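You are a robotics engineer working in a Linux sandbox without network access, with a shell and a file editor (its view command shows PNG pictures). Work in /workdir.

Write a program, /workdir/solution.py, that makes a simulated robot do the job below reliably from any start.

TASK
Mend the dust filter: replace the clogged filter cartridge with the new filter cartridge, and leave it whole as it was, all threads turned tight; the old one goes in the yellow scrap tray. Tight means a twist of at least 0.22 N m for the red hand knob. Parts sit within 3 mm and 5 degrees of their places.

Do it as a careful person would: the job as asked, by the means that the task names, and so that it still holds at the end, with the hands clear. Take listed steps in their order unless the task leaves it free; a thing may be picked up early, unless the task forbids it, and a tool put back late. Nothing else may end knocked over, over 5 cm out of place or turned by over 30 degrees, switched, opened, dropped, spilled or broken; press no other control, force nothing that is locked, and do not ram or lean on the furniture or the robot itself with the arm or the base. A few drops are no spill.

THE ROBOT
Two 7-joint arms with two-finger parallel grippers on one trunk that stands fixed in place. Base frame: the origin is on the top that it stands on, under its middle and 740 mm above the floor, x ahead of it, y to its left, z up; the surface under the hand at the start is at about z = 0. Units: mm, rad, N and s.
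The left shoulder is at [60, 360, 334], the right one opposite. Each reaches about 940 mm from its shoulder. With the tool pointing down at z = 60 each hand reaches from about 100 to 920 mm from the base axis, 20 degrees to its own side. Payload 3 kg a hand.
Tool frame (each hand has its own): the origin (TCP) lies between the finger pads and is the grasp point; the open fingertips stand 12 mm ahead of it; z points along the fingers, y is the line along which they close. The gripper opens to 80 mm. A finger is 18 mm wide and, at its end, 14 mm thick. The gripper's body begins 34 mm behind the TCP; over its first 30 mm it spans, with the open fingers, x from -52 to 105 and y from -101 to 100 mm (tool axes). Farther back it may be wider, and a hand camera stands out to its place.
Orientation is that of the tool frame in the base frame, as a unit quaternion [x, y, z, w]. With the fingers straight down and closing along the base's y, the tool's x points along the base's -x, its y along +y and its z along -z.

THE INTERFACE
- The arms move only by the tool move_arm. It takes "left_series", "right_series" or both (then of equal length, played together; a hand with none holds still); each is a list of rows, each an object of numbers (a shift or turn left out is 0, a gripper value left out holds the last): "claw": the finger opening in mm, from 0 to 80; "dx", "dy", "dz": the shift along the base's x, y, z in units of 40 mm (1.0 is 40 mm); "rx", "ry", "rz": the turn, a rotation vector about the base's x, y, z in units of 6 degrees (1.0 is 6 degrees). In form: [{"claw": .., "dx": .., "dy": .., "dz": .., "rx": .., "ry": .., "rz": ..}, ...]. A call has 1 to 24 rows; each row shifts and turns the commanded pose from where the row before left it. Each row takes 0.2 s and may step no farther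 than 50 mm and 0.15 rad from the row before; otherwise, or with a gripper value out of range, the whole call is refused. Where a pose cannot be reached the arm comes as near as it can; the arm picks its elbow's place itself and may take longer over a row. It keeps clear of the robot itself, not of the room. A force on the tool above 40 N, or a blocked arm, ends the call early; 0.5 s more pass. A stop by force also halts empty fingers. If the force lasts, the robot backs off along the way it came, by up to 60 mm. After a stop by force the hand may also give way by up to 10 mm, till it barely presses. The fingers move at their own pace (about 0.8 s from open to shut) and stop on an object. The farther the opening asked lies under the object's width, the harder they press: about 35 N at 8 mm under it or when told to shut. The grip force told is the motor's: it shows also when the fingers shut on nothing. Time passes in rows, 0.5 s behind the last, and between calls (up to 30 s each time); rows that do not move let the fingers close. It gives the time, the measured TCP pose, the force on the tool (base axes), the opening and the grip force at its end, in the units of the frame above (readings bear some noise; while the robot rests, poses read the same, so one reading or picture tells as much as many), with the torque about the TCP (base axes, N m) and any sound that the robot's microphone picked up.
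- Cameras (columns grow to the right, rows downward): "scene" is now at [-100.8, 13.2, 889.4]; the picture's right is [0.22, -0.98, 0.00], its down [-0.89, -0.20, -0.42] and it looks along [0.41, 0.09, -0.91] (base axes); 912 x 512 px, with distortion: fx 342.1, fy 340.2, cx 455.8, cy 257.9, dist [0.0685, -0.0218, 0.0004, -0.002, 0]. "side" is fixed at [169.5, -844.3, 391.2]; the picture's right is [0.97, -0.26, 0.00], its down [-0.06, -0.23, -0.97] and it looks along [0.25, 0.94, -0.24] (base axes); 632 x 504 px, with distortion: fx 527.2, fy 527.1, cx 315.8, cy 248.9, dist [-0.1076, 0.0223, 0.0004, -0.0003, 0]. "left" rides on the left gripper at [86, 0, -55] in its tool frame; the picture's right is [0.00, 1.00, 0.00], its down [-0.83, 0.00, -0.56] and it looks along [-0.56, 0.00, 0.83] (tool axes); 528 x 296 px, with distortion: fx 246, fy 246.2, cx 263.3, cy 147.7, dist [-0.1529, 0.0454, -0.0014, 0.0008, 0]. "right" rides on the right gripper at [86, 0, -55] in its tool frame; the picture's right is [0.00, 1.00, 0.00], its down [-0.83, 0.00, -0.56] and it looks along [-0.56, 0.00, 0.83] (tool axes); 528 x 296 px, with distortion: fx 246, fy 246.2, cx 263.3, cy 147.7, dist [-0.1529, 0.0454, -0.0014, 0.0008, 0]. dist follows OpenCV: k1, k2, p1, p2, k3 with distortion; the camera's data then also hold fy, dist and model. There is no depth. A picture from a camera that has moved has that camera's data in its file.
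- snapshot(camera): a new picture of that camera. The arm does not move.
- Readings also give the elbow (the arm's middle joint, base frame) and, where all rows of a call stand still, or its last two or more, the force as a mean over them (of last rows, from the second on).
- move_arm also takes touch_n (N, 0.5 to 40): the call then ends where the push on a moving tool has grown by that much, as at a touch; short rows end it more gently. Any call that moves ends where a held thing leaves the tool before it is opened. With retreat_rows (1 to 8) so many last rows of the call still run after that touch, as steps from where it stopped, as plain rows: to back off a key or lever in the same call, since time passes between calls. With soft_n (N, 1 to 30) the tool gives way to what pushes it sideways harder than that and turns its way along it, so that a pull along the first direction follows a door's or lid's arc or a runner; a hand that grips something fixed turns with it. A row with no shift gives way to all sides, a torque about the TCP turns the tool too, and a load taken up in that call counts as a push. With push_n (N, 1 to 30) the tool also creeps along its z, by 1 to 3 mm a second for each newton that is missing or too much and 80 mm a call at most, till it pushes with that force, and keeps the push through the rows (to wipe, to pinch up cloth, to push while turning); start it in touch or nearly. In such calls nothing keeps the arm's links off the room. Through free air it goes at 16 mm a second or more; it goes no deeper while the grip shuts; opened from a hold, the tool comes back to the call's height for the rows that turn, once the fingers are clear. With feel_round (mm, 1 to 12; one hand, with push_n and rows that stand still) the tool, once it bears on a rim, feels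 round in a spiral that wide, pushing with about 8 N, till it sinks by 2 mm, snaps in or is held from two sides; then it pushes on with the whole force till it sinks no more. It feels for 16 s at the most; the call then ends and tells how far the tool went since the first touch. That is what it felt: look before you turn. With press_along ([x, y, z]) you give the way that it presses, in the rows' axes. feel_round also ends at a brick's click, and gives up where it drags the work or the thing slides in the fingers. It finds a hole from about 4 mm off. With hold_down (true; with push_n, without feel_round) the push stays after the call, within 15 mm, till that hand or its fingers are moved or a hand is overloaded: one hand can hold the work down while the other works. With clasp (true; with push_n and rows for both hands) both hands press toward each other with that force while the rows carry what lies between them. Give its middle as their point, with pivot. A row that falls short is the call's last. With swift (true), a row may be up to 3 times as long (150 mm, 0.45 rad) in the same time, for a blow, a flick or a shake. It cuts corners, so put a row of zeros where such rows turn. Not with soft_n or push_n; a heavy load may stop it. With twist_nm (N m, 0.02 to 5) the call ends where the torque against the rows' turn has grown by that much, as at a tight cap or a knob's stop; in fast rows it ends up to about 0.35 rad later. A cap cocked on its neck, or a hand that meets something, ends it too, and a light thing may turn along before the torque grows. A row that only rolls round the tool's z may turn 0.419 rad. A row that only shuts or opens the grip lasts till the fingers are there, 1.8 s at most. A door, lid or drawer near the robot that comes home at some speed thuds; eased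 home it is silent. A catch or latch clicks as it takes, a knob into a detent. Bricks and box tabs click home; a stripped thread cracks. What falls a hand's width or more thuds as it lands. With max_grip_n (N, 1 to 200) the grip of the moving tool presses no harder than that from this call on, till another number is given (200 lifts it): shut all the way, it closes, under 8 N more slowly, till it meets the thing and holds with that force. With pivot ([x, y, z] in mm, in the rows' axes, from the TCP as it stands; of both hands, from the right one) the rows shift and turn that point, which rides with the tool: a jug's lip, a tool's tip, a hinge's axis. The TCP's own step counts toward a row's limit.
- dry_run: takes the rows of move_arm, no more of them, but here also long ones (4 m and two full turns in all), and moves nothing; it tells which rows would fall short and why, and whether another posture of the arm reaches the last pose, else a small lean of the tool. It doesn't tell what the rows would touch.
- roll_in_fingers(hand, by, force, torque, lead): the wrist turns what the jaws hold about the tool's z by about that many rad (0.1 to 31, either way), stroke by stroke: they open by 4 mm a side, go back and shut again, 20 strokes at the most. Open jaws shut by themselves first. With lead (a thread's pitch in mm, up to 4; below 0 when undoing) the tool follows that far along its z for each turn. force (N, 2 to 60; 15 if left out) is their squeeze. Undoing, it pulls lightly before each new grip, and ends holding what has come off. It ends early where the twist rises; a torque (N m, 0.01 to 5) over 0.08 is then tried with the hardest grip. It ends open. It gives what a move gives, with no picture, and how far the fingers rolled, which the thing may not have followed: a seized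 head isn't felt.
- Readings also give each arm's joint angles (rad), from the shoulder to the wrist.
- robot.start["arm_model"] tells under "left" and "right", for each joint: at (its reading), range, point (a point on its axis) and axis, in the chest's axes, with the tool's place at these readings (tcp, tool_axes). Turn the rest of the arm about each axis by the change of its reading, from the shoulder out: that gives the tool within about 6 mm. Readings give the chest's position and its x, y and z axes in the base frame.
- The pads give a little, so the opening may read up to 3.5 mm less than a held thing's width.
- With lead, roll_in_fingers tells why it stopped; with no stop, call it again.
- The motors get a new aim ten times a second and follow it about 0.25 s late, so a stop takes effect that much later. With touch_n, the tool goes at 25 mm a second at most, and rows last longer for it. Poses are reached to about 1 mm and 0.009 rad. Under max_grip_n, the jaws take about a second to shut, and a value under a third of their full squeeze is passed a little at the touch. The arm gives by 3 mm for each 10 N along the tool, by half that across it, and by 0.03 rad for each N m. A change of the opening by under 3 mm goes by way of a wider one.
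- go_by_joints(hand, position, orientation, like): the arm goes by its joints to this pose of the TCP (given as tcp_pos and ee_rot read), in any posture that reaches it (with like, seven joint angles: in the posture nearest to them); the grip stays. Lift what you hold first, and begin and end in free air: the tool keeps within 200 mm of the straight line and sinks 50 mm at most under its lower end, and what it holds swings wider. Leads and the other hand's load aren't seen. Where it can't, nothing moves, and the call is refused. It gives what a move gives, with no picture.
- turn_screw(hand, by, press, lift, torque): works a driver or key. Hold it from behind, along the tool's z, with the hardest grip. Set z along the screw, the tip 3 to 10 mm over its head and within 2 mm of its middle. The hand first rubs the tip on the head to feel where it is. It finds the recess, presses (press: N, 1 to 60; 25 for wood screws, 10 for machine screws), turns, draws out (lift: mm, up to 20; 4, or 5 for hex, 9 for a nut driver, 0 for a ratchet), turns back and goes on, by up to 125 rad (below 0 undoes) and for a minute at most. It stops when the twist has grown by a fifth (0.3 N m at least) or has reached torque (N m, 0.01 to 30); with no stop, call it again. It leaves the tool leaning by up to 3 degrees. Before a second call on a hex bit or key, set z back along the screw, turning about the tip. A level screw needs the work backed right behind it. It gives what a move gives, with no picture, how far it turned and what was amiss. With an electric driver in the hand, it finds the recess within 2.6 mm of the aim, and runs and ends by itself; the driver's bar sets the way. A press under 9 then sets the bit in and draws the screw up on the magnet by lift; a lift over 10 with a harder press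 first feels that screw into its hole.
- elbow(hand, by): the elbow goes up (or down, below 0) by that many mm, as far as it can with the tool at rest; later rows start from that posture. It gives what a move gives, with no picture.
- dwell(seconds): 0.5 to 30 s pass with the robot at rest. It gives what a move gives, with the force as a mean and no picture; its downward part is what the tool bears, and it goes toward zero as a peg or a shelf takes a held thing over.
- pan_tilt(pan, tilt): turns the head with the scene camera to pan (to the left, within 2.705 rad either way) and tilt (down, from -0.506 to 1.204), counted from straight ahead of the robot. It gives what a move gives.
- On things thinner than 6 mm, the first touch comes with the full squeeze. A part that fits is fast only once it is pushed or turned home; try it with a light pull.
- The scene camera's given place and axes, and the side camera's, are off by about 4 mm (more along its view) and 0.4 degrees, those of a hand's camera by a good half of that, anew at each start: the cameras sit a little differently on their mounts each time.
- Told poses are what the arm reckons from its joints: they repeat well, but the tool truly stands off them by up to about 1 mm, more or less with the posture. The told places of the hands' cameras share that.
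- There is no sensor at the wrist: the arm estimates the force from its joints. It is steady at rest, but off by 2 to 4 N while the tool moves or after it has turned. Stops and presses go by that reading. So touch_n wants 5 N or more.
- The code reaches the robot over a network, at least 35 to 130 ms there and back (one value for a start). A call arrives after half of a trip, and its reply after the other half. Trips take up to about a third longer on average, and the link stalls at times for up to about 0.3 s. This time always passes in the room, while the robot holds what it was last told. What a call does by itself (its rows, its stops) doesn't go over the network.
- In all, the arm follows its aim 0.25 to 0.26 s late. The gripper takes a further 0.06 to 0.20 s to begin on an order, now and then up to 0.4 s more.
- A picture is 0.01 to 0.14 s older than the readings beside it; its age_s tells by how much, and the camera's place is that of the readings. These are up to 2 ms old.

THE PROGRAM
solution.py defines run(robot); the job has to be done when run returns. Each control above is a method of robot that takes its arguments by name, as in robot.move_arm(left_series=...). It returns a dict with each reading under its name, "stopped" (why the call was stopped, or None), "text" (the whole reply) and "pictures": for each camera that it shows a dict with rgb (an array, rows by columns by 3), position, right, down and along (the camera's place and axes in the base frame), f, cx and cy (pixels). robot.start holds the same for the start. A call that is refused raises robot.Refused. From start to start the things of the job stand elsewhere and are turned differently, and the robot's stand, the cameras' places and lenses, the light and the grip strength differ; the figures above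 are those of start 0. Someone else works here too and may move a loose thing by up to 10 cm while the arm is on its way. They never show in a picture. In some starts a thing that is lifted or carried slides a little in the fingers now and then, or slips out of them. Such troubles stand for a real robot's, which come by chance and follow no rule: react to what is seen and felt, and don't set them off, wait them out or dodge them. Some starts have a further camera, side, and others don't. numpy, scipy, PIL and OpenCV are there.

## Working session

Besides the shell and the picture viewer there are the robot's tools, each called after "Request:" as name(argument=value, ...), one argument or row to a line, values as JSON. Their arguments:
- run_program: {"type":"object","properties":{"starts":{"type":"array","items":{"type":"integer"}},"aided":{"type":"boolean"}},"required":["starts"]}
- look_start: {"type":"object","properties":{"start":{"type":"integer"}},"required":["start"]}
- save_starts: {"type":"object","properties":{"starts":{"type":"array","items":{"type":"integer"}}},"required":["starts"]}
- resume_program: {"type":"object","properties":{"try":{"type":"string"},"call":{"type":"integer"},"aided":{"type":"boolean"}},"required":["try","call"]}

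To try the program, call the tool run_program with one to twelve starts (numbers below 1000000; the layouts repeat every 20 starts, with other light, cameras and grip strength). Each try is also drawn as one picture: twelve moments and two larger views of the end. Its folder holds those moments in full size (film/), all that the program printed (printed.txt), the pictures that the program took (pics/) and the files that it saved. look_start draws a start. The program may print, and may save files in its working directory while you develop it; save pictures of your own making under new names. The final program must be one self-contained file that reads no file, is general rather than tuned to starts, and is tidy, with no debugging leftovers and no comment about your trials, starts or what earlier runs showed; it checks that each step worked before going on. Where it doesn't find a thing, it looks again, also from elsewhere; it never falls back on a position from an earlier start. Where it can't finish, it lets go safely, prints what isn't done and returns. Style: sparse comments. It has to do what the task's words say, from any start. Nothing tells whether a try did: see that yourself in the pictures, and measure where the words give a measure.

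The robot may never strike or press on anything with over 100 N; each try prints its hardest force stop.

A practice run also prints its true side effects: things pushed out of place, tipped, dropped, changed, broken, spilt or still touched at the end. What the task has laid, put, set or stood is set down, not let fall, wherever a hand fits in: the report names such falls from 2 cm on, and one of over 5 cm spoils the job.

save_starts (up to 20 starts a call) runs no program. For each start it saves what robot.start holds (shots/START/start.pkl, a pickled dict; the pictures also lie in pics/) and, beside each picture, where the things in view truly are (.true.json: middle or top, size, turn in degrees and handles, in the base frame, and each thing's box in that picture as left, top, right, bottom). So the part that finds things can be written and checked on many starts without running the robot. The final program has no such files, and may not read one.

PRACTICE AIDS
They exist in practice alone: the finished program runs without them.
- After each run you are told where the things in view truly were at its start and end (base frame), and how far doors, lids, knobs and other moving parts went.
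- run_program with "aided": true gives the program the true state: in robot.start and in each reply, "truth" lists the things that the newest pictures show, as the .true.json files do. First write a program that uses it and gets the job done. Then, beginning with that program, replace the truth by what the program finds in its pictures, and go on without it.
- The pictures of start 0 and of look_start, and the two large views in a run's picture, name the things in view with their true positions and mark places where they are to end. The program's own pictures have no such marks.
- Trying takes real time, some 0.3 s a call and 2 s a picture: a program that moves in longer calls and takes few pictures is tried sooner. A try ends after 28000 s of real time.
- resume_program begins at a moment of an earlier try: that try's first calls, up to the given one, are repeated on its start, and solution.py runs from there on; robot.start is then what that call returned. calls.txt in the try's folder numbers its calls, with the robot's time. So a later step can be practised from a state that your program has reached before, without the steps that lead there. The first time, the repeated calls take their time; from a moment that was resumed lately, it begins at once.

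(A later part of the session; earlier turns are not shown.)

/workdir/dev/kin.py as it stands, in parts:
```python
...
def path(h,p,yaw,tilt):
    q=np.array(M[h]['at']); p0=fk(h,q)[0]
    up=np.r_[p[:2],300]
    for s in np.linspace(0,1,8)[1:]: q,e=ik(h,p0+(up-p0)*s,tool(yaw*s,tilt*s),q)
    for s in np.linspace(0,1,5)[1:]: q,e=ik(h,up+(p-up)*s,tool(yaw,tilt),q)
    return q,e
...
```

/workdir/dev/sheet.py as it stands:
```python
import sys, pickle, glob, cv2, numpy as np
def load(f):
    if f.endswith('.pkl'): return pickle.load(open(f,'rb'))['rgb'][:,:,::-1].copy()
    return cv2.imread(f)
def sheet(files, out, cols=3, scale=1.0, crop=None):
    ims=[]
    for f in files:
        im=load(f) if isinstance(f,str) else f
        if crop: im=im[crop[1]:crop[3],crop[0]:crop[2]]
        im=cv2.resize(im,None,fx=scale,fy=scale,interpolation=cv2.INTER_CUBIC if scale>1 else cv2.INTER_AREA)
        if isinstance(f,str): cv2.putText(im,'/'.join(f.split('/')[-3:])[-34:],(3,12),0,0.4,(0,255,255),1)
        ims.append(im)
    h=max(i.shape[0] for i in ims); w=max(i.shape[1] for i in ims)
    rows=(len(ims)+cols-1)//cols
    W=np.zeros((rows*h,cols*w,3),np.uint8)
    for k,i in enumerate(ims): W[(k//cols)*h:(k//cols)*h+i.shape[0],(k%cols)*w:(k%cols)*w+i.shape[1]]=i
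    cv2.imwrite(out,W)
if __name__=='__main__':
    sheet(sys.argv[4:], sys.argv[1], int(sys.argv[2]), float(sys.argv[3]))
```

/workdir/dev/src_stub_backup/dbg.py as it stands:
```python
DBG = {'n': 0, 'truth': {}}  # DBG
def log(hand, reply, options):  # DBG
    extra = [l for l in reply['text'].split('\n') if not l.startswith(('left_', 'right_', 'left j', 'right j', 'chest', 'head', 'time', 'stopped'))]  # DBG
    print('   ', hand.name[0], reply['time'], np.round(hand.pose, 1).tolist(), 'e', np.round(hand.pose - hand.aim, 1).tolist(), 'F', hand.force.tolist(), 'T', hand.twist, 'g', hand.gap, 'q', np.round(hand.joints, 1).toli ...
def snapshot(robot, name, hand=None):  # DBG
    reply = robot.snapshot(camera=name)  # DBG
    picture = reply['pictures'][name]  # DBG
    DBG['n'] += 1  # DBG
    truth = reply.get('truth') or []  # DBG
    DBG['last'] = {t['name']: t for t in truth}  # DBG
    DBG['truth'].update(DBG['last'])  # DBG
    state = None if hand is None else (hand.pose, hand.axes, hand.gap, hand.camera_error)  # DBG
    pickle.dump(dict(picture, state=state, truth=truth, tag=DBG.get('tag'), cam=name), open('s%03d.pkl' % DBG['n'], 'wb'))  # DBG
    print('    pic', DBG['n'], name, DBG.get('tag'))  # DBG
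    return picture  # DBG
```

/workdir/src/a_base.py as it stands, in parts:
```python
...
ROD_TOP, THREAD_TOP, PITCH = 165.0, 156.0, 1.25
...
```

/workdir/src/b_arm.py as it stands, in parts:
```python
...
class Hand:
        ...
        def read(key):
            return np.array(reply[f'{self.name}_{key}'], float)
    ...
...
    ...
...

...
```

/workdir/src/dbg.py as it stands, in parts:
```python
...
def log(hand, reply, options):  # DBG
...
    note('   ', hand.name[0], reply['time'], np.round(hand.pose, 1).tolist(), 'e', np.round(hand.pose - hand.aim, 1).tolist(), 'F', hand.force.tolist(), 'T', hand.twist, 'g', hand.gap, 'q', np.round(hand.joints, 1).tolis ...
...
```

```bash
        hand.go(*way[1:])

    def release(self, hand, foot_height):
        part = hand.load
        seen = hand.from_tool(hand.held_at)
        part.place = part.upright(np.r_[seen.centre[:2], foot_height], bearing(seen.axes[:, 0]))
        hand.grip(part.opening)
        hand.go(raised(hand.aim, 45), step=20)

    def put_down(self, hand, end, floor=0.0):
        part = hand.load
        self.carry(hand, end)
        if hand.aim[2] > end[2] + 46:
            hand.go(raised(end, 45), step=20)
        hand.feel(at_height(end, max(end[2] - 10, hand.lowest(end[4]))), 8)
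        note('  down', part.name, round(hand.pose[2] - end[2], 1))  # DBG
        if hand.pose[2] > end[2] + 22:
            raise Retry(f'something is under the {part.name}')
        self.release(hand, floor)

    def set_aside(self, part):
        """Stand the part on a free spot of the table."""
        hand, pose, lean = self.approach(part, lambda: (self.righting_grasp if part.fallen else self.any_grasp)(part))
        end = self.parking(part, hand, lean, pose, pose[3])
        self.grasp(part, hand, pose)
        hand.take(part)
        self.put_down(hand, end)

    def fetch(self, part, foot, hands, end_yaw=None):
        """Take the part up so that it can be stood with its foot there; returns the hand and the end pose."""
        def plan():
            return self.plan(part, foot, hands, end_yaw)

        if part.fallen or not (part.mounted or plan()):
            self.set_aside(part)
        if not plan():
            loose = [p for p in self.bench.parts if not (p is part or p.mounted or self.bench.in_tray(p.place.centre))]
            self.set_aside(min(loose, key=lambda p: apart(p.place.centre, self.bench.unit), default=part))
        hand, pose, end = self.approach(part, plan)
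        self.grasp(part, hand, pose)
        hand.take(part)
        return hand, end

    def see_load(self, hand):
        """Where in the tool's axes the camera finds the load's centre, or None."""
        part = hand.load
        DBG['tag'] = 'held ' + part.name  # DBG
        place, fit = refine(part.mark if part is self.bowl else part, hand.from_tool(hand.held_at),
                            [hand.look()], SHIFT + HEIGHT, 2.0)
        note('  load', part.name, describe(part, place, fit), np.round(hand.to_tool(place).centre - hand.held_at.centre, 1))  # DBG
        return hand.to_tool(place).centre if fit > 0.25 else None

    def has_slid(self, hand, first):
        now = self.see_load(hand)
        if first is None or now is None:
            return True
        ray = unit_vector(first + (hand.load.grip - hand.load.height / 2) * UP @ hand.axes - Hand.CAMERA)
        return abs((now - first) @ ray) > 5 or np.linalg.norm(np.cross(now - first, ray)) > 2

    def thread_on(self, part, rest, end_yaw=None):
        """Fetch the part and lower it over the rod till its foot rests at that height; returns the hand."""
        hands = self.hands if part is self.new else [self.turner]
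        hand, end = self.fetch(part, self.bench.unit + rest * UP, hands, end_yaw)
        first = self.see_load(hand)
        self.carry(hand, end)
        if self.has_slid(hand, first):
            raise Retry(f'the {part.name} slid in the fingers')
        hand.settle(at_height(end, hand.aim[2]))
        aim = at_height(hand.aim, end[2] - 5)
        aim = spoil(self, part, aim)  # DBG
        hand.feel(aim, 10)
        note('  seat', part.name, round(hand.pose[2] - end[2], 1))  # DBG
        if hand.pose[2] > end[2] + 3 and not self.has_slid(hand, first):
            hand.play([{}] * 2, push_n=10, feel_round=5, press_along=[0, 0, -1])
            hand.aim_here()
            hand.feel(at_height(hand.aim, end[2] - 5), 10)
            note('  felt round', part.name, np.round(hand.pose - end, 1))  # DBG
        if hand.pose[2] > end[2] + 3:
            raise Retry(f'the {part.name} did not go home')
        return hand

    def take_bowl_off(self):
        if self.bowl.mounted:
            self.set_aside(self.bowl)

    def scrap_old(self):
        old, bench = self.old, self.bench
        try:
            hand, end = self.fetch(old, bench.tray.along(TRAY_FLOOR), self.hands)
        except Failure:
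            if bench.in_tray(old.place.centre, -20):
                return
            raise
        self.in_doubt.append(bench.tray)
        self.put_down(hand, end, TRAY_FLOOR)
        DBG['tag'] = 'released ' + old.name  # DBG
        view = hand.look()
        self.locate(old, view)
        bench.tray.place, fit = refine(bench.tray, bench.tray.place, [view], SHIFT + SPIN)
        note('  tray', describe(bench.tray, bench.tray.place, fit))  # DBG
        if fit < 0.3 or not bench.in_tray(old.place.centre, -25):
            raise Retry('the clogged cartridge is not in the tray')

    def fit(self, part):
        hand = self.thread_on(part, part.seat)
        self.release(hand, part.seat)
        part.place, part.mounted = part.upright(self.bench.unit + part.seat * UP), True
        DBG['tag'] = 'released ' + part.name  # DBG
        seen, fit = refine(part.mark or part, part.place, [hand.look()], SHIFT + HEIGHT, 2.0)
        note('  seated', part.name, describe(part, seen, fit))  # DBG
        if fit < 0.25 or np.linalg.norm(seen.centre - part.place.centre) > 8:
            raise Retry(f'the {part.name} does not sit as it should')

    # The knob

    def choose_turner(self):
        """The hand, and its yaw, with the widest room for a half turn over the knob."""
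        best = 0
        for hand in self.hands:
            obstacles = self.bench.obstacles(hand, None, True)
            poses, score = self.bench.rate(hand, self.knob.along(self.knob.grip), 0, obstacles)
            good = poses[score > 0.3, 3]
            if len(good) and np.ptp(good) > max(best + 30, 215):
                best, self.turner, self.stroke_yaw = np.ptp(good), hand, (good.min() + good.max()) / 2 - 90
        if self.turner is None:
            raise Failure('no hand can turn the knob')

    def see_knob(self):
        """Measure the knob on the rod; returns how far it is above its seat."""
        knob = self.knob
        seeds = [knob.upright(self.bench.unit + (knob.seat + lift) * UP, spin)
                 for lift in range(0, 13, 3) for spin in knob.spins]
        DBG['tag'] = 'stroke knob'  # DBG
        place, fit = best_fit(knob, seeds, [self.turner.look()], HEIGHT + SPIN)
        note('  knob', describe(knob, place, fit))  # DBG
        if fit < 0.35:
            raise Retry('the knob is not on the rod')
        knob.place = place
        return knob.along(0)[2] - knob.seat

    def knob_grip(self, yaw, askew=0):
        """The pose near this yaw that takes the knob on the rod by two lobes, or that much askew."""
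        return np.r_[self.knob.along(self.knob.grip), yaw + wrap(self.knob.spin + askew - yaw, 36), 0]

    def reach_knob(self, yaw):
        knob, hand = self.knob, self.turner
        self.in_doubt = [knob]
        self.take_turn(hand)
        self.travel(hand, np.r_[self.bench.unit + 207 * UP, yaw, 0])
        self.see_knob()
        self.grasp(knob, hand, self.knob_grip(yaw))

    def take_knob_off(self):
        knob, hand = self.knob, self.turner
        if not knob.mounted:
            return
        if knob.fallen:
            return self.set_aside(knob)
        self.reach_knob(self.stroke_yaw)
        for _ in range(24):
            top, before = hand.aim + (0, 0, PITCH / 2, 180, 0), hand.pose[2]
            if not hand.move(top, raised(top, 4)) or hand.gap < 10:
                raise Retry('the knob was lost while undoing it')
            if hand.pose[2] > before + 3:
                knob.place = knob.upright(hand.pose[:3] - knob.grip * UP, hand.pose[3])
                hand.take(knob)
                return self.put_down(hand, self.parking(knob, hand, 0, self.bench.unit, hand.pose[3] - 90))
            back = top - (0, 0, 0, 180, 0)
            if not hand.play(hand.rows(top) + [{'claw': float(knob.opening)}] + hand.rows(back) + [{'claw': 0.0}]):
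                raise Retry('the fingers caught on the knob')
        raise Failure('the knob does not come off')

    def put_knob_on(self):
        knob, hand, yaw = self.knob, self.turner, self.stroke_yaw + 180
        if knob.mounted and not knob.fallen:
            self.reach_knob(yaw)
        else:
            self.thread_on(knob, THREAD_TOP, [yaw])
            knob.place, knob.mounted = knob.upright(self.bench.unit + THREAD_TOP * UP), True
        hand.grip(knob.opening)
        heights = [self.see_knob()]
        while len(heights) < 7 or heights[-7] - heights[-1] > 1.2 or heights[-1] < 2.5 and len(heights) < 30:
            lag = self.turn_knob_down(yaw)
            heights.append(self.see_knob())
            lag = wrap(knob.spin - lag, 72)
            note('  stroke', len(heights) - 1, round(heights[-1], 1), 'lag', round(lag))  # DBG
            if abs(lag) > 12 and heights[-1] < 2.5 and self.tighten(yaw):
                return
        self.back_off()
        self.take_knob_off()
        raise Retry('the knob did not run down its thread')

    def turn_knob_down(self, yaw):
        """Half a turn in a grip that slips at the seat; returns the spin that the knob has if it followed."""
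        knob, hand = self.knob, self.turner
        pose = self.knob_grip(yaw)
        hand.go(pose)
        hand.grip(0, max_grip_n=12)
        before = hand.pose[3]
        hand.move(pose - (0, 0, 1 + PITCH / 2, 180, 0), touch_n=18)
        spin = knob.spin + hand.pose[3] - before
        hand.grip(knob.opening)
        hand.go(raised(pose, -PITCH / 2))
        return spin

    def tighten(self, yaw):
        """Turn the seated knob on in the firmest grip. True if it then bore well over the twist asked for."""
        knob, hand = self.knob, self.turner
        pose = self.knob_grip(yaw - 10, 18)
        hand.go(pose + (0, 0, 0, 8, 0), pose)
        idle = hand.twist
        hand.grip(0, max_grip_n=200)
        for _ in range(12):
            if not hand.move(hand.aim - (0, 0, 0, 2, 0), still=2) or hand.twist - idle > 2.2 * TIGHT:
                break
        held = hand.twist
        hand.grip(knob.opening)
        twist = held - max(hand.twist, idle)
        note('  tighten', held, idle, hand.twist)  # DBG
        hand.go(self.knob_grip(yaw))
        if self.see_knob() > 2.5 or twist < 1.6 * TIGHT:
            return False
        print(f'The knob is tight: it bore {twist:.2f} N m.')
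        return True


def run(robot):
    job = Job(robot)
    steps = job.steps()
    for index, (name, step) in enumerate(steps):
        note('STEP', name, max(hand.time for hand in job.hands))  # DBG
        try:
            job.persist(step)
        except Failure as trouble:
            job.give_up()
            print(f'Stopped: {trouble}. Not done: ' + '; '.join(name for name, _ in steps[index:]) + '.')
            return
        except Exception:  # DBG
            print(traceback.format_exc()); return  # DBG
    print('The filter is mended.')
    print(max(hand.time for hand in job.hands))  # DBG
E
python3 - <<'E'
s=open('/workdir/src/b_arm.py').read()
s=s.replace('''    """Moves one arm and keeps its readings."""
''','''    """Moves one arm and keeps its readings, and the part that it carries."""

    CAMERA = np.array([86, 0, -55])
''')
s=s.replace("def rows(self, goal, step):","def rows(self, goal, step=45):")
s=s.replace('''    def settle(self, goal):''','''    def feel(self, goal, force):
        """Creep toward the goal till something pushes back twice in one place. True if nothing did."""
        for _ in range(4):
            before = self.pose
            done = self.move(goal, step=20, touch_n=force)
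            if self.lost_load():
                raise Retry(f'the {self.load.name} slipped out of the fingers')
            if done or self.force[2] > 4 or np.linalg.norm((self.pose - before)[:3]) < 3:
                break
        return done

    def settle(self, goal):''')
s=s.replace('''    def swing(self''','''    def take(self, part):
        self.load, self.held_at = part, self.to_tool(part.place)

    @staticmethod
    def lowest(lean):
        """The least height of the TCP at which the hand clears the table."""
        across, along = math.sin(math.radians(lean)), math.cos(math.radians(lean))
        return 2 + max(9 * abs(across) + 12 * along, 52 * across - 34 * along, -105 * across - 34 * along)

    def swing(self''')
s=s.replace("            print('   refused', why)  # DBG","            note('   refused', why)  # DBG")
open('/workdir/src/b_arm.py','w').write(s)
E
cat > src/dbg.py <<'E'
DBG = {'n': 0, 'truth': {}, 'last': {}, 'log': open('log.txt', 'w', buffering=1)}  # DBG
NAMES = {'knob': 'red hand knob', 'bowl': 'filter bowl', 'clogged cartridge': 'clogged filter cartridge', 'new cartridge': 'new filter cartridge', 'tray': 'yellow scrap tray'}
def note(*what):  # DBG
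    print(*what, file=DBG['log'])
def describe(thing, place, fit):
    if place is None: return 'none'
    s = '%s slant %d spin %d fit %.2f' % (np.round(place.centre, 1).tolist(), slant_of(place.axes[:, 2]), bearing(place.axes[:, 0]), fit)
    t = DBG['last'].get(NAMES[thing.name]) or DBG['truth'].get(NAMES[thing.name])
    if t:
        c = np.array(t['centre'], float); c[2] = np.mean(t['foot_top_z'])
        if thing.name == 'knob' and t['tilt'] < 8: c += heading(t['yaw'] + 180.)
        s += ' ERR %s tilt %d dspin %d' % (np.round(place.centre - c, 1).tolist(), t['tilt'], wrap(bearing(place.axes[:, 0]) - t['yaw'], 72))
    return s
def log(hand, reply, options):  # DBG
    extra = [l for l in reply['text'].split('\n') if not l.startswith(('left_', 'right_', 'left j', 'right j', 'chest', 'head', 'time', 'stopped', 'stops so far'))]  # DBG
    note('   ', hand.name[0], reply['time'], np.round(hand.pose, 1).tolist(), 'e', np.round(hand.pose - hand.aim, 1).tolist(), 'F', hand.force.tolist(), 'T', hand.twist, 'g', hand.gap, 'q', np.round(hand.joints, 1).tolist(), options or '', (reply['stopped'] or '')[:90], extra or '')  # DBG
def snapshot(robot, name, hand=None):  # DBG
    reply = robot.snapshot(camera=name)  # DBG
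    picture = reply['pictures'][name]  # DBG
    DBG['n'] += 1  # DBG
    truth = reply.get('truth') or []  # DBG
    DBG['last'] = {t['name']: t for t in truth}  # DBG
    DBG['truth'].update(DBG['last'])  # DBG
    state = None if hand is None else (hand.pose, hand.axes, hand.gap, hand.camera_error)  # DBG
    pickle.dump(dict(picture, state=state, truth=truth, tag=DBG.get('tag'), cam=name), open('s%03d.pkl' % DBG['n'], 'wb'))  # DBG
    note('    pic', DBG['n'], name, DBG.get('tag'))  # DBG
    return picture  # DBG
def inject(job, hand, way): pass
def spoil(job, part, aim): return aim
E
rm -f src/stub.py; python3 dev/build.py dev && python3 -c "
import ast;ast.parse(open('solution.py').read())"; python3 -m pyflakes solution.py 2>/dev/null | head; wc -l solution.py
```

```text
1288 solution.py
```

```bash
cd /workdir; python3 - <<'E'
s=open('src/b_arm.py').read()
s=s.replace('''    def feel(self, goal, force):
        """Creep toward the goal till something pushes back twice in one place. True if nothing did."""''','''    def feel(self, goal, force, expected=0.0):
        """Creep down toward the goal till something pushes back. True if nothing did.

        A touch that comes more than `expected` above the goal counts only if it comes twice.
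        """''')
s=s.replace("if done or self.force[2] > 4 or np.linalg.norm((self.pose - before)[:3]) < 3:","if done or self.pose[2] < goal[2] + expected or before[2] - self.pose[2] < 3:")
open('src/b_arm.py','w').write(s)
s=open('src/f_job.py').read()
s=s.replace("hand.lowest(end[4]))), 8)","hand.lowest(end[4]))), 8, 13)").replace("hand.feel(aim, 10)","hand.feel(aim, 10, 7)").replace("end[2] - 5), 10)","end[2] - 5), 10, 7)")
s=s.replace("(0, 0, 1 + PITCH / 2, 180, 0)","(0, 0, 1.4, 180, 0)")
open('src/f_job.py','w').write(s)
E
python3 dev/build.py dev; cat > dev/lg.sh <<'E'
#!/bin/bash
# brief log: lg.sh rundir
grep -v "^    [rl] [0-9]\|^    pic" $1/log.txt | cut -c1-${2:-170}
E
chmod +x dev/lg.sh
```

```text
(no output)
```

Request:
run_program(
  starts=[1,30,31],
  aided=true,
)

```text
start 1: the program ran to its end; ended at 307 s after 181 calls; force stops 0; side effects: none; picture: runs/021_start1/film.png
truly, at the start (base frame, mm): new filter cartridge middle [278.0, -199.0, 38.0], turned 142.0 degrees; filter bowl middle [327.0, -88.0, 94.0], turned -90.0 degrees; red hand knob middle [327.0, -89.0, 160.0], turned -90.0 degrees; clogged filter cartridge middle [327.0, -88.0, 78.0], turned -90.0 degrees; tray top [180.0, 151.0, 4.0], turned -62.0 degrees; leaflet middle [600.0, -138.0, 133.0], turned -94.0 degrees
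truly, at the end (base frame, mm): new filter cartridge middle [328.0, -88.0, 78.0], turned 142.0 degrees; filter bowl middle [328.0, -88.0, 94.0], turned -69.0 degrees; red hand knob middle [474.0, -123.0, 12.0], turned 138.0 degrees; clogged filter cartridge middle [180.0, 152.0, 42.0], turned -96.0 degrees; tray top [180.0, 151.0, 4.0], turned -62.0 degrees
Trying again: the knob slipped out of the fingers.
Trying again: the clogged cartridge slipped out of the fingers.
Stopped: no hand gets at the knob. Not done: screw the knob on and tighten it; clear the hands.

start 30: the program ran to its end; ended at 440 s after 261 calls; force stops 0; side effects: none; picture: runs/021_start30/film.png
truly, at the start (base frame, mm): new filter cartridge middle [97.0, -99.0, 38.0], turned 117.0 degrees; filter bowl middle [227.0, -38.0, 94.0], turned -90.0 degrees; red hand knob middle [227.0, -39.0, 160.0], turned -90.0 degrees; clogged filter cartridge middle [227.0, -38.0, 78.0], turned -90.0 degrees; tray top [296.0, 261.0, 4.0], turned -75.0 degrees; leaflet middle [495.0, -80.0, 133.0], turned -89.0 degrees; yellow scrap tray middle [296.0, 261.0, 18.0], turned -75.0 degrees
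truly, at the end (base frame, mm): new filter cartridge middle [227.0, -38.0, 78.0], turned 148.0 degrees; filter bowl middle [227.0, -38.0, 94.0], turned -110.0 degrees; red hand knob middle [226.0, -39.0, 160.0], turned -125.0 degrees; clogged filter cartridge middle [298.0, 267.0, 42.0], turned -150.0 degrees; tray top [296.0, 261.0, 4.0], turned -75.0 degrees; yellow scrap tray middle [296.0, 261.0, 18.0], turned -75.0 degrees
The knob is tight: it bore 0.50 N m.
The filter is mended.
439.9

start 31: the program ran to its end; ended at 397 s after 235 calls; force stops 0; side effects: none; picture: runs/021_start31/film.png
truly, at the start (base frame, mm): new filter cartridge middle [257.0, -353.0, 38.0], turned -157.0 degrees; filter bowl middle [327.0, -38.0, 94.0], turned -90.0 degrees; red hand knob middle [327.0, -39.0, 160.0], turned -90.0 degrees; clogged filter cartridge middle [327.0, -38.0, 78.0], turned -90.0 degrees; tray top [362.0, 263.0, 4.0], turned -121.0 degrees; leaflet middle [600.0, 9.0, 133.0], turned -91.0 degrees; yellow scrap tray middle [362.0, 263.0, 18.0], turned -121.0 degrees
truly, at the end (base frame, mm): new filter cartridge middle [327.0, -38.0, 78.0], turned -146.0 degrees; filter bowl middle [327.0, -38.0, 94.0], turned -79.0 degrees; red hand knob middle [326.0, -39.0, 160.0], turned -141.0 degrees; clogged filter cartridge middle [363.0, 260.0, 42.0], turned -122.0 degrees; tray top [362.0, 263.0, 4.0], turned -121.0 degrees; yellow scrap tray middle [362.0, 263.0, 18.0], turned -121.0 degrees
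The knob is tight: it bore 0.53 N m.
The filter is mended.
397.2
```

```bash
cd /workdir; dev/lg.sh runs/021_start1 150; grep -B6 -A3 "RETRY" runs/021_start1/log.txt | grep "^    [rl] " | cut -c1-130 | head -12
```

```text
STEP find the filter 0.0
  knob [326.6, -89.3, 160.0] slant 0 spin -14 fit 0.65 ERR [-0.4, -1.3, 0.0] tilt 0 dspin 3
  calib [328.7, -87.2, 160.0] slant 0 spin 52 fit 0.84 ERR [1.7, 0.8, 0.0] tilt 0 dspin -1
  calib [329.0, -90.2, 160.0] slant 0 spin -17 fit 0.72 ERR [2.0, -2.2, 0.0] tilt 0 dspin 0
  calib [327.0, -89.1, 160.0] slant 0 spin -17 fit 0.74 ERR [-0.0, -1.1, 0.0] tilt 0 dspin 0
  calib [329.0, -85.9, 160.0] slant 0 spin -18 fit 0.85 ERR [2.0, 2.1, 0.0] tilt 0 dspin 0
  calib [329.0, -89.1, 160.0] slant 0 spin 53 fit 0.83 ERR [2.0, -1.1, 0.0] tilt 0 dspin 0
  calib [326.2, -89.7, 160.0] slant 0 spin 54 fit 0.84 ERR [-0.8, -1.7, 0.0] tilt 0 dspin 0
  unit [327.8, -87.9, 94.0] slant 0 spin 0 fit 1.00 ERR [0.8, 0.1, 0.0] tilt 0 dspin 18 [[-1.2, -0.9, 0.0, -0.0, -0.1, -0.1], [1.1, 0.7, -0.2, 0.0, -0
STEP find the tray and the new cartridge 29.7
  first tray [180.0, 151.7, 17.5] slant 0 spin 118 fit 0.67 ERR [0.0, 0.7, 0.0] tilt 0 dspin -35
  first new cartridge [278.2, -200.6, 37.5] slant 0 spin -20 fit 0.53 ERR [0.2, -1.6, 0.0] tilt 0 dspin -18
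STEP take the knob off 29.7
  knob [327.8, -87.9, 158.7] slant 0 spin -17 fit 0.81 ERR [0.8, 0.1, -1.3] tilt 0 dspin 0
  parking knob 0.86 [208.0, -8.0, 16.0, 107.0, 0.0]
RETRY the knob slipped out of the fingers 116.8 21.0
  sighted knob [476.3, -121.0, 12.0] slant 179 spin -149 fit 0.85 ERR [2.3, 2.0, 0.0] tilt 180 dspin 0
  stance knob [474.7, -122.9, 12.0] slant 179 spin -78 fit 0.86 ERR [0.7, 0.1, 0.0] tilt 180 dspin 0
  askew knob [474.6, -122.8, 10.5] slant 179 spin -78 fit 0.89 ERR [0.6, 0.2, -1.5] tilt 180 dspin 0
STEP take the bowl off 139.5
  locate bowl [327.6, -87.5, 94.0] slant 0 spin 2 fit 0.54 ERR [0.6, 0.5, 0.0] tilt 0 dspin 20
  pinpoint bowl [327.6, -87.5, 94.0] slant 0 spin 2 fit 0.54 ERR [0.6, 0.5, 0.0] tilt 0 dspin 20
  plan clogged cartridge 2.91 ('left', [328.0, -88.0, 104.0, -19.0, 55.0], [180.0, 152.0, 68.0, -20.0, 55.0])
  plan new cartridge 2.83 ('right', [278.0, -201.0, 64.0, -34.0, 55.0], [328.0, -88.0, 104.0, -35.0, 55.0])
  parking bowl 1.03 [168.0, -68.0, 108.0, 70.0, 30.0]
  down bowl 2.2
STEP put the clogged cartridge in the tray 169.9
  plan clogged cartridge 2.91 ('left', [328.0, -88.0, 104.0, -19.0, 55.0], [180.0, 152.0, 68.0, -20.0, 55.0])
  plan clogged cartridge 2.91 ('left', [328.0, -88.0, 104.0, -19.0, 55.0], [180.0, 152.0, 68.0, -20.0, 55.0])
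  locate clogged cartridge [328.3, -88.4, 77.5] slant 0 spin 39 fit 0.78 ERR [1.3, -0.4, 0.0] tilt 0 dspin -14
  pinpoint clogged cartridge [328.3, -88.4, 77.5] slant 0 spin 39 fit 0.78 ERR [1.3, -0.4, 0.0] tilt 0 dspin -14
RETRY the clogged cartridge slipped out of the fingers 174.9 189.6
  sighted tray [179.1, 151.6, 17.5] slant 0 spin 117 fit 0.48 ERR [-0.9, 0.6, 0.0] tilt 0 dspin 35
  sighted clogged cartridge [321.3, -95.8, 93.5] slant 0 spin 34 fit 0.50 ERR [-1.7, -1.8, 2.0] tilt 4 dspin -12
  stance clogged cartridge [322.7, -95.9, 93.5] slant 0 spin 39 fit 0.44 ERR [-0.3, -1.9, 2.0] tilt 4 dspin -7
  askew clogged cartridge [323.1, -93.8, 89.7] slant 4 spin 47 fit 0.71 ERR [0.1, 0.2, -1.8] tilt 4 dspin 0
  plan clogged cartridge 2.88 ('left', [322.0, -95.0, 116.0, -20.0, 55.0], [179.0, 152.0, 68.0, -20.0, 55.0])
  plan clogged cartridge 2.88 ('left', [322.0, -95.0, 116.0, -20.0, 55.0], [179.0, 152.0, 68.0, -20.0, 55.0])
  locate clogged cartridge [323.5, -94.3, 89.7] slant 4 spin 59 fit 0.75 ERR [0.5, -0.3, -1.8] tilt 4 dspin 12
  pinpoint clogged cartridge [323.5, -94.3, 89.7] slant 4 spin 59 fit 0.75 ERR [0.5, -0.3, -1.8] tilt 4 dspin 12
  down clogged cartridge -0.9
  locate clogged cartridge [180.8, 151.7, 41.5] slant 0 spin 72 fit 0.84 ERR [0.8, -0.3, 0.0] tilt 0 dspin 24
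  pinpoint clogged cartridge [180.8, 151.7, 41.5] slant 0 spin 72 fit 0.84 ERR [0.8, -0.3, 0.0] tilt 0 dspin 24
  tray [179.9, 150.8, 17.5] slant 0 spin 117 fit 0.60 ERR [-0.1, -0.2, 0.0] tilt 0 dspin 35
STEP fit the new cartridge 243.1
  plan new cartridge 2.83 ('right', [278.0, -201.0, 64.0, -34.0, 55.0], [328.0, -88.0, 104.0, -35.0, 55.0])
  plan new cartridge 2.83 ('right', [278.0, -201.0, 64.0, -34.0, 55.0], [328.0, -88.0, 104.0, -35.0, 55.0])
  plan new cartridge 2.83 ('right', [278.0, -201.0, 64.0, -34.0, 55.0], [328.0, -88.0, 104.0, -35.0, 55.0])
  locate new cartridge [278.3, -198.7, 37.5] slant 0 spin -5 fit 0.85 ERR [0.3, 0.3, 0.0] tilt 0 dspin -3
  pinpoint new cartridge [278.3, -198.7, 37.5] slant 0 spin -5 fit 0.85 ERR [0.3, 0.3, 0.0] tilt 0 dspin -3
  load new cartridge [277.6, -198.0, 36.4] slant 0 spin -5 fit 0.82 ERR [-1.4, 1.0, -1.1] tilt 0 dspin -3 [-0.3  0.2  1.5]
  load new cartridge [326.7, -87.2, 223.2] slant 0 spin -6 fit 0.82 ERR [-0.3, 0.8, -1.3] tilt 0 dspin -3 [-0.5  0.3  1.3]
  seat new cartridge 0.2
  seated new cartridge [327.1, -87.0, 80.7] slant 0 spin 0 fit 0.85 ERR [-0.9, 1.0, 3.2] tilt 0 dspin 2
STEP put the bowl back 273.6
  plan bowl 3.73 ('right', [169.0, -68.0, 108.0, 70.0, 30.0], [328.0, -88.0, 148.0, 65.0, 30.0])
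  plan bowl 3.73 ('right', [169.0, -68.0, 108.0, 70.0, 30.0], [328.0, -88.0, 148.0, 65.0, 30.0])
  plan bowl 3.73 ('right', [169.0, -68.0, 108.0, 70.0, 30.0], [328.0, -88.0, 148.0, 65.0, 30.0])
  locate bowl [169.1, -68.0, 54.0] slant 0 spin 35 fit 0.64 ERR [0.1, 0.0, 0.0] tilt 0 dspin 28
  pinpoint bowl [169.1, -68.0, 54.0] slant 0 spin 35 fit 0.64 ERR [0.1, 0.0, 0.0] tilt 0 dspin 28
  load bowl [169.0, -68.3, 55.0] slant 0 spin 35 fit 0.61 ERR [0.0, -0.3, 1.0] tilt 0 dspin 28 [ 0.8 -0.1 -0.7]
  load bowl [328.0, -88.8, 242.6] slant 0 spin 31 fit 0.63 ERR [-0.0, 0.2, 0.6] tilt 0 dspin 28 [ 1.  -0.4 -1. ]
  seat bowl -0.3
  seated bowl [328.3, -86.8, 92.9] slant 0 spin 0 fit 0.63 ERR [0.3, 1.2, -1.1] tilt 0 dspin -3
STEP screw the knob on and tighten it 300.8
  righting knob -inf None
    r 107.5 [325.5, -88.1, 171.4, 198.4, -0.3] e [-2.3, -0.2, -2.1, 0.3, -0.3] F [1.1, 2.0, -11.1] T 0.01 g 41.5 q [0.8, -0.2, 0.0
    r 112.0 [328.5, -87.0, 171.7, 18.2, -0.2] e [0.7, 0.9, 2.2, 0.0, -0.2] F [1.1, 2.7, -0.4] T 0.18 g 41.7 q [0.4, -0.2, 0.5, 2.8
    r 114.3 [326.2, -88.6, 174.8, 198.2, -0.2] e [-1.6, -0.7, 0.6, 0.0, -0.2] F [-2.0, -3.0, -4.0] T -0.07 g 41.7 q [0.8, -0.2, 0.
    r 115.6 [328.1, -87.9, 205.2, 198.1, 0.1] e [0.3, -0.0, 2.2, -0.1, 0.1] F [5.0, -2.1, -2.3] T 0.02 g 42.7 q [0.7, -0.3, 0.1, 2
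    r 116.8 [315.4, -75.3, 203.4, 186.8, 0.2] e [107.6, -67.4, 0.4, 79.5, 0.2] F [3.4, -2.2, -2.3] T -0.07 g 0.0 q [0.7, -0.3, 0.1
    r 118.0 [315.5, -75.5, 203.4, 186.9, 0.2] e [0.1, -0.2, 0.0, 0.1, 0.0] F [3.5, -1.8, -2.3] T -0.11 g 0.0 q [0.7, -0.3, 0.1, 2.
    r 118.9 [315.5, -75.5, 203.3, 186.9, 0.2] e [0.0, 0.0, -0.1, 0.0, 0.0] F [3.4, -1.5, -2.1] T -0.1 g 21.9 q [0.7, -0.3, 0.1, 2.
    r 120.5 [314.8, -75.6, 300.8, 186.9, 0.4] e [-0.7, -0.1, 0.8, 0.0, 0.1] F [3.6, -1.3, -2.0] T -0.11 g 21.9 q [0.7, -0.5, 0.1, 
    l 180.6 [328.2, -87.6, 168.0, -19.0, 55.3] e [-0.1, 0.8, -0.3, 0.1, 0.3] F [-0.7, -1.4, -2.6] T 0.03 g 77.0 q [0.8, 0.6, 0.0, 
    l 183.7 [328.4, -87.8, 104.1, -19.0, 55.3] e [0.1, 0.6, 0.1, 0.1, 0.3] F [-0.4, 1.5, 1.6] T 0.14 g 77.0 q [0.9, 0.8, -0.0, 1.6
    l 184.5 [328.4, -87.7, 104.2, -19.0, 55.3] e [0.1, 1.0, 0.2, 0.1, 0.3] F [-0.7, 1.1, 2.3] T 0.08 g 77.0 q [0.9, 0.8, -0.0, 1.6
    l 185.3 [327.9, -88.6, 104.3, -19.0, 55.3] e [-0.3, 0.4, 0.5, 0.1, 0.3] F [0.9, 2.6, 2.1] T 0.23 g 77.0 q [0.9, 0.8, -0.0, 1.6
```

```bash
cd /workdir; python3 - <<'E'
import pickle,glob,sys
sys.path.insert(0,'dev')
from sheet import sheet
fs=[f for f in sorted(glob.glob('runs/021_start1/s*.pkl')) if pickle.load(open(f,'rb'))['tag'] in ('inspect knob','inspect clogged cartridge')]
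sheet(fs[:6],'v/a.png',3,1)
import json
for k in range(20):
    T={t['name']:t for t in pickle.load(open(f'shots/{k}/start.pkl','rb')).get('truth',[])} 
    if not T:
        T={}
        for f in glob.glob(f'shots/{k}/pics/*.true.json'):
            d=json.load(open(f)); d=d if isinstance(d,list) else d.get('things',d)
            T.update({t['name']:t for t in d})
    if 'leaflet' in T and 'filter bowl' in T:
        l,u=T['leaflet'],T['filter bowl']; print(k,l['centre'][0]-u['centre'][0],l['centre'][1]-u['centre'][1],l['yaw'],end=' | ')
E
```

```text
0 281.0 -41.0 -91.0 | 1 273.0 -50.0 -94.0 | 2 260.0 -120.0 -87.0 | 3 254.0 -89.0 -95.0 | 4 273.0 99.0 -93.0 | 5 250.0 -111.0 -91.0 | 6 275.0 -24.0 -91.0 | 7 269.0 25.0 -87.0 | 8 280.0 57.0 -89.0 | 9 261.0 -55.0 -98.0 | 10 268.0 -42.0 -89.0 | 11 273.0 47.0 -91.0 | 12 256.0 -128.0 -94.0 | 13 287.0 12.0 -89.0 | 14 272.0 -24.0 -89.0 | 15 278.0 28.0 -86.0 | 16 256.0 -89.0 -98.0 | 17 260.0 -9.0 -96.0 | 18 276.0 -20.0 -87.0 | 19 290.0 -41.0 -89.0 | 
```

View /workdir/v/a.png

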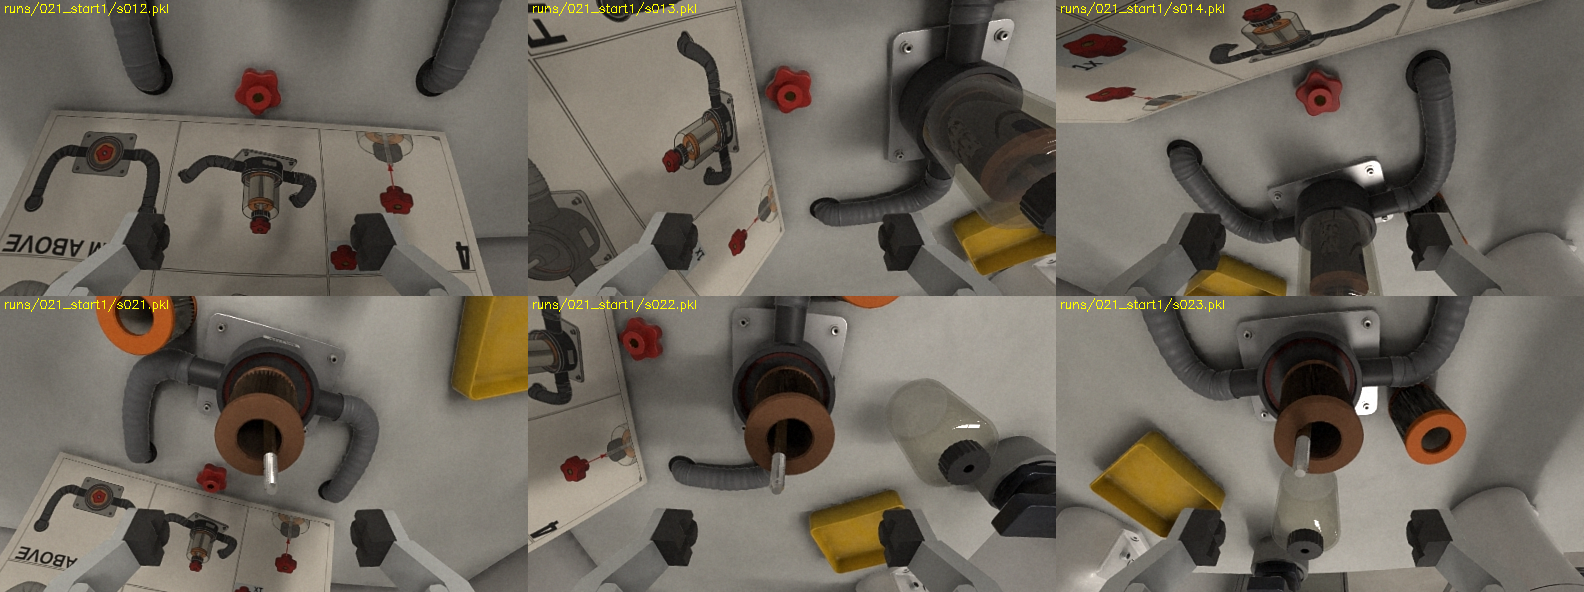

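```bash
cd /workdir; ls; wc -l src/*
```

```text
dev
pics
runs
shots
solution.py
src
start0
v
   88 src/a_base.py
   78 src/a_things.py
  214 src/b_arm.py
   86 src/c_cam.py
   82 src/d_vision.py
   29 src/dbg.py
  117 src/e_plan.py
  598 src/f_job.py
 1292 total
```

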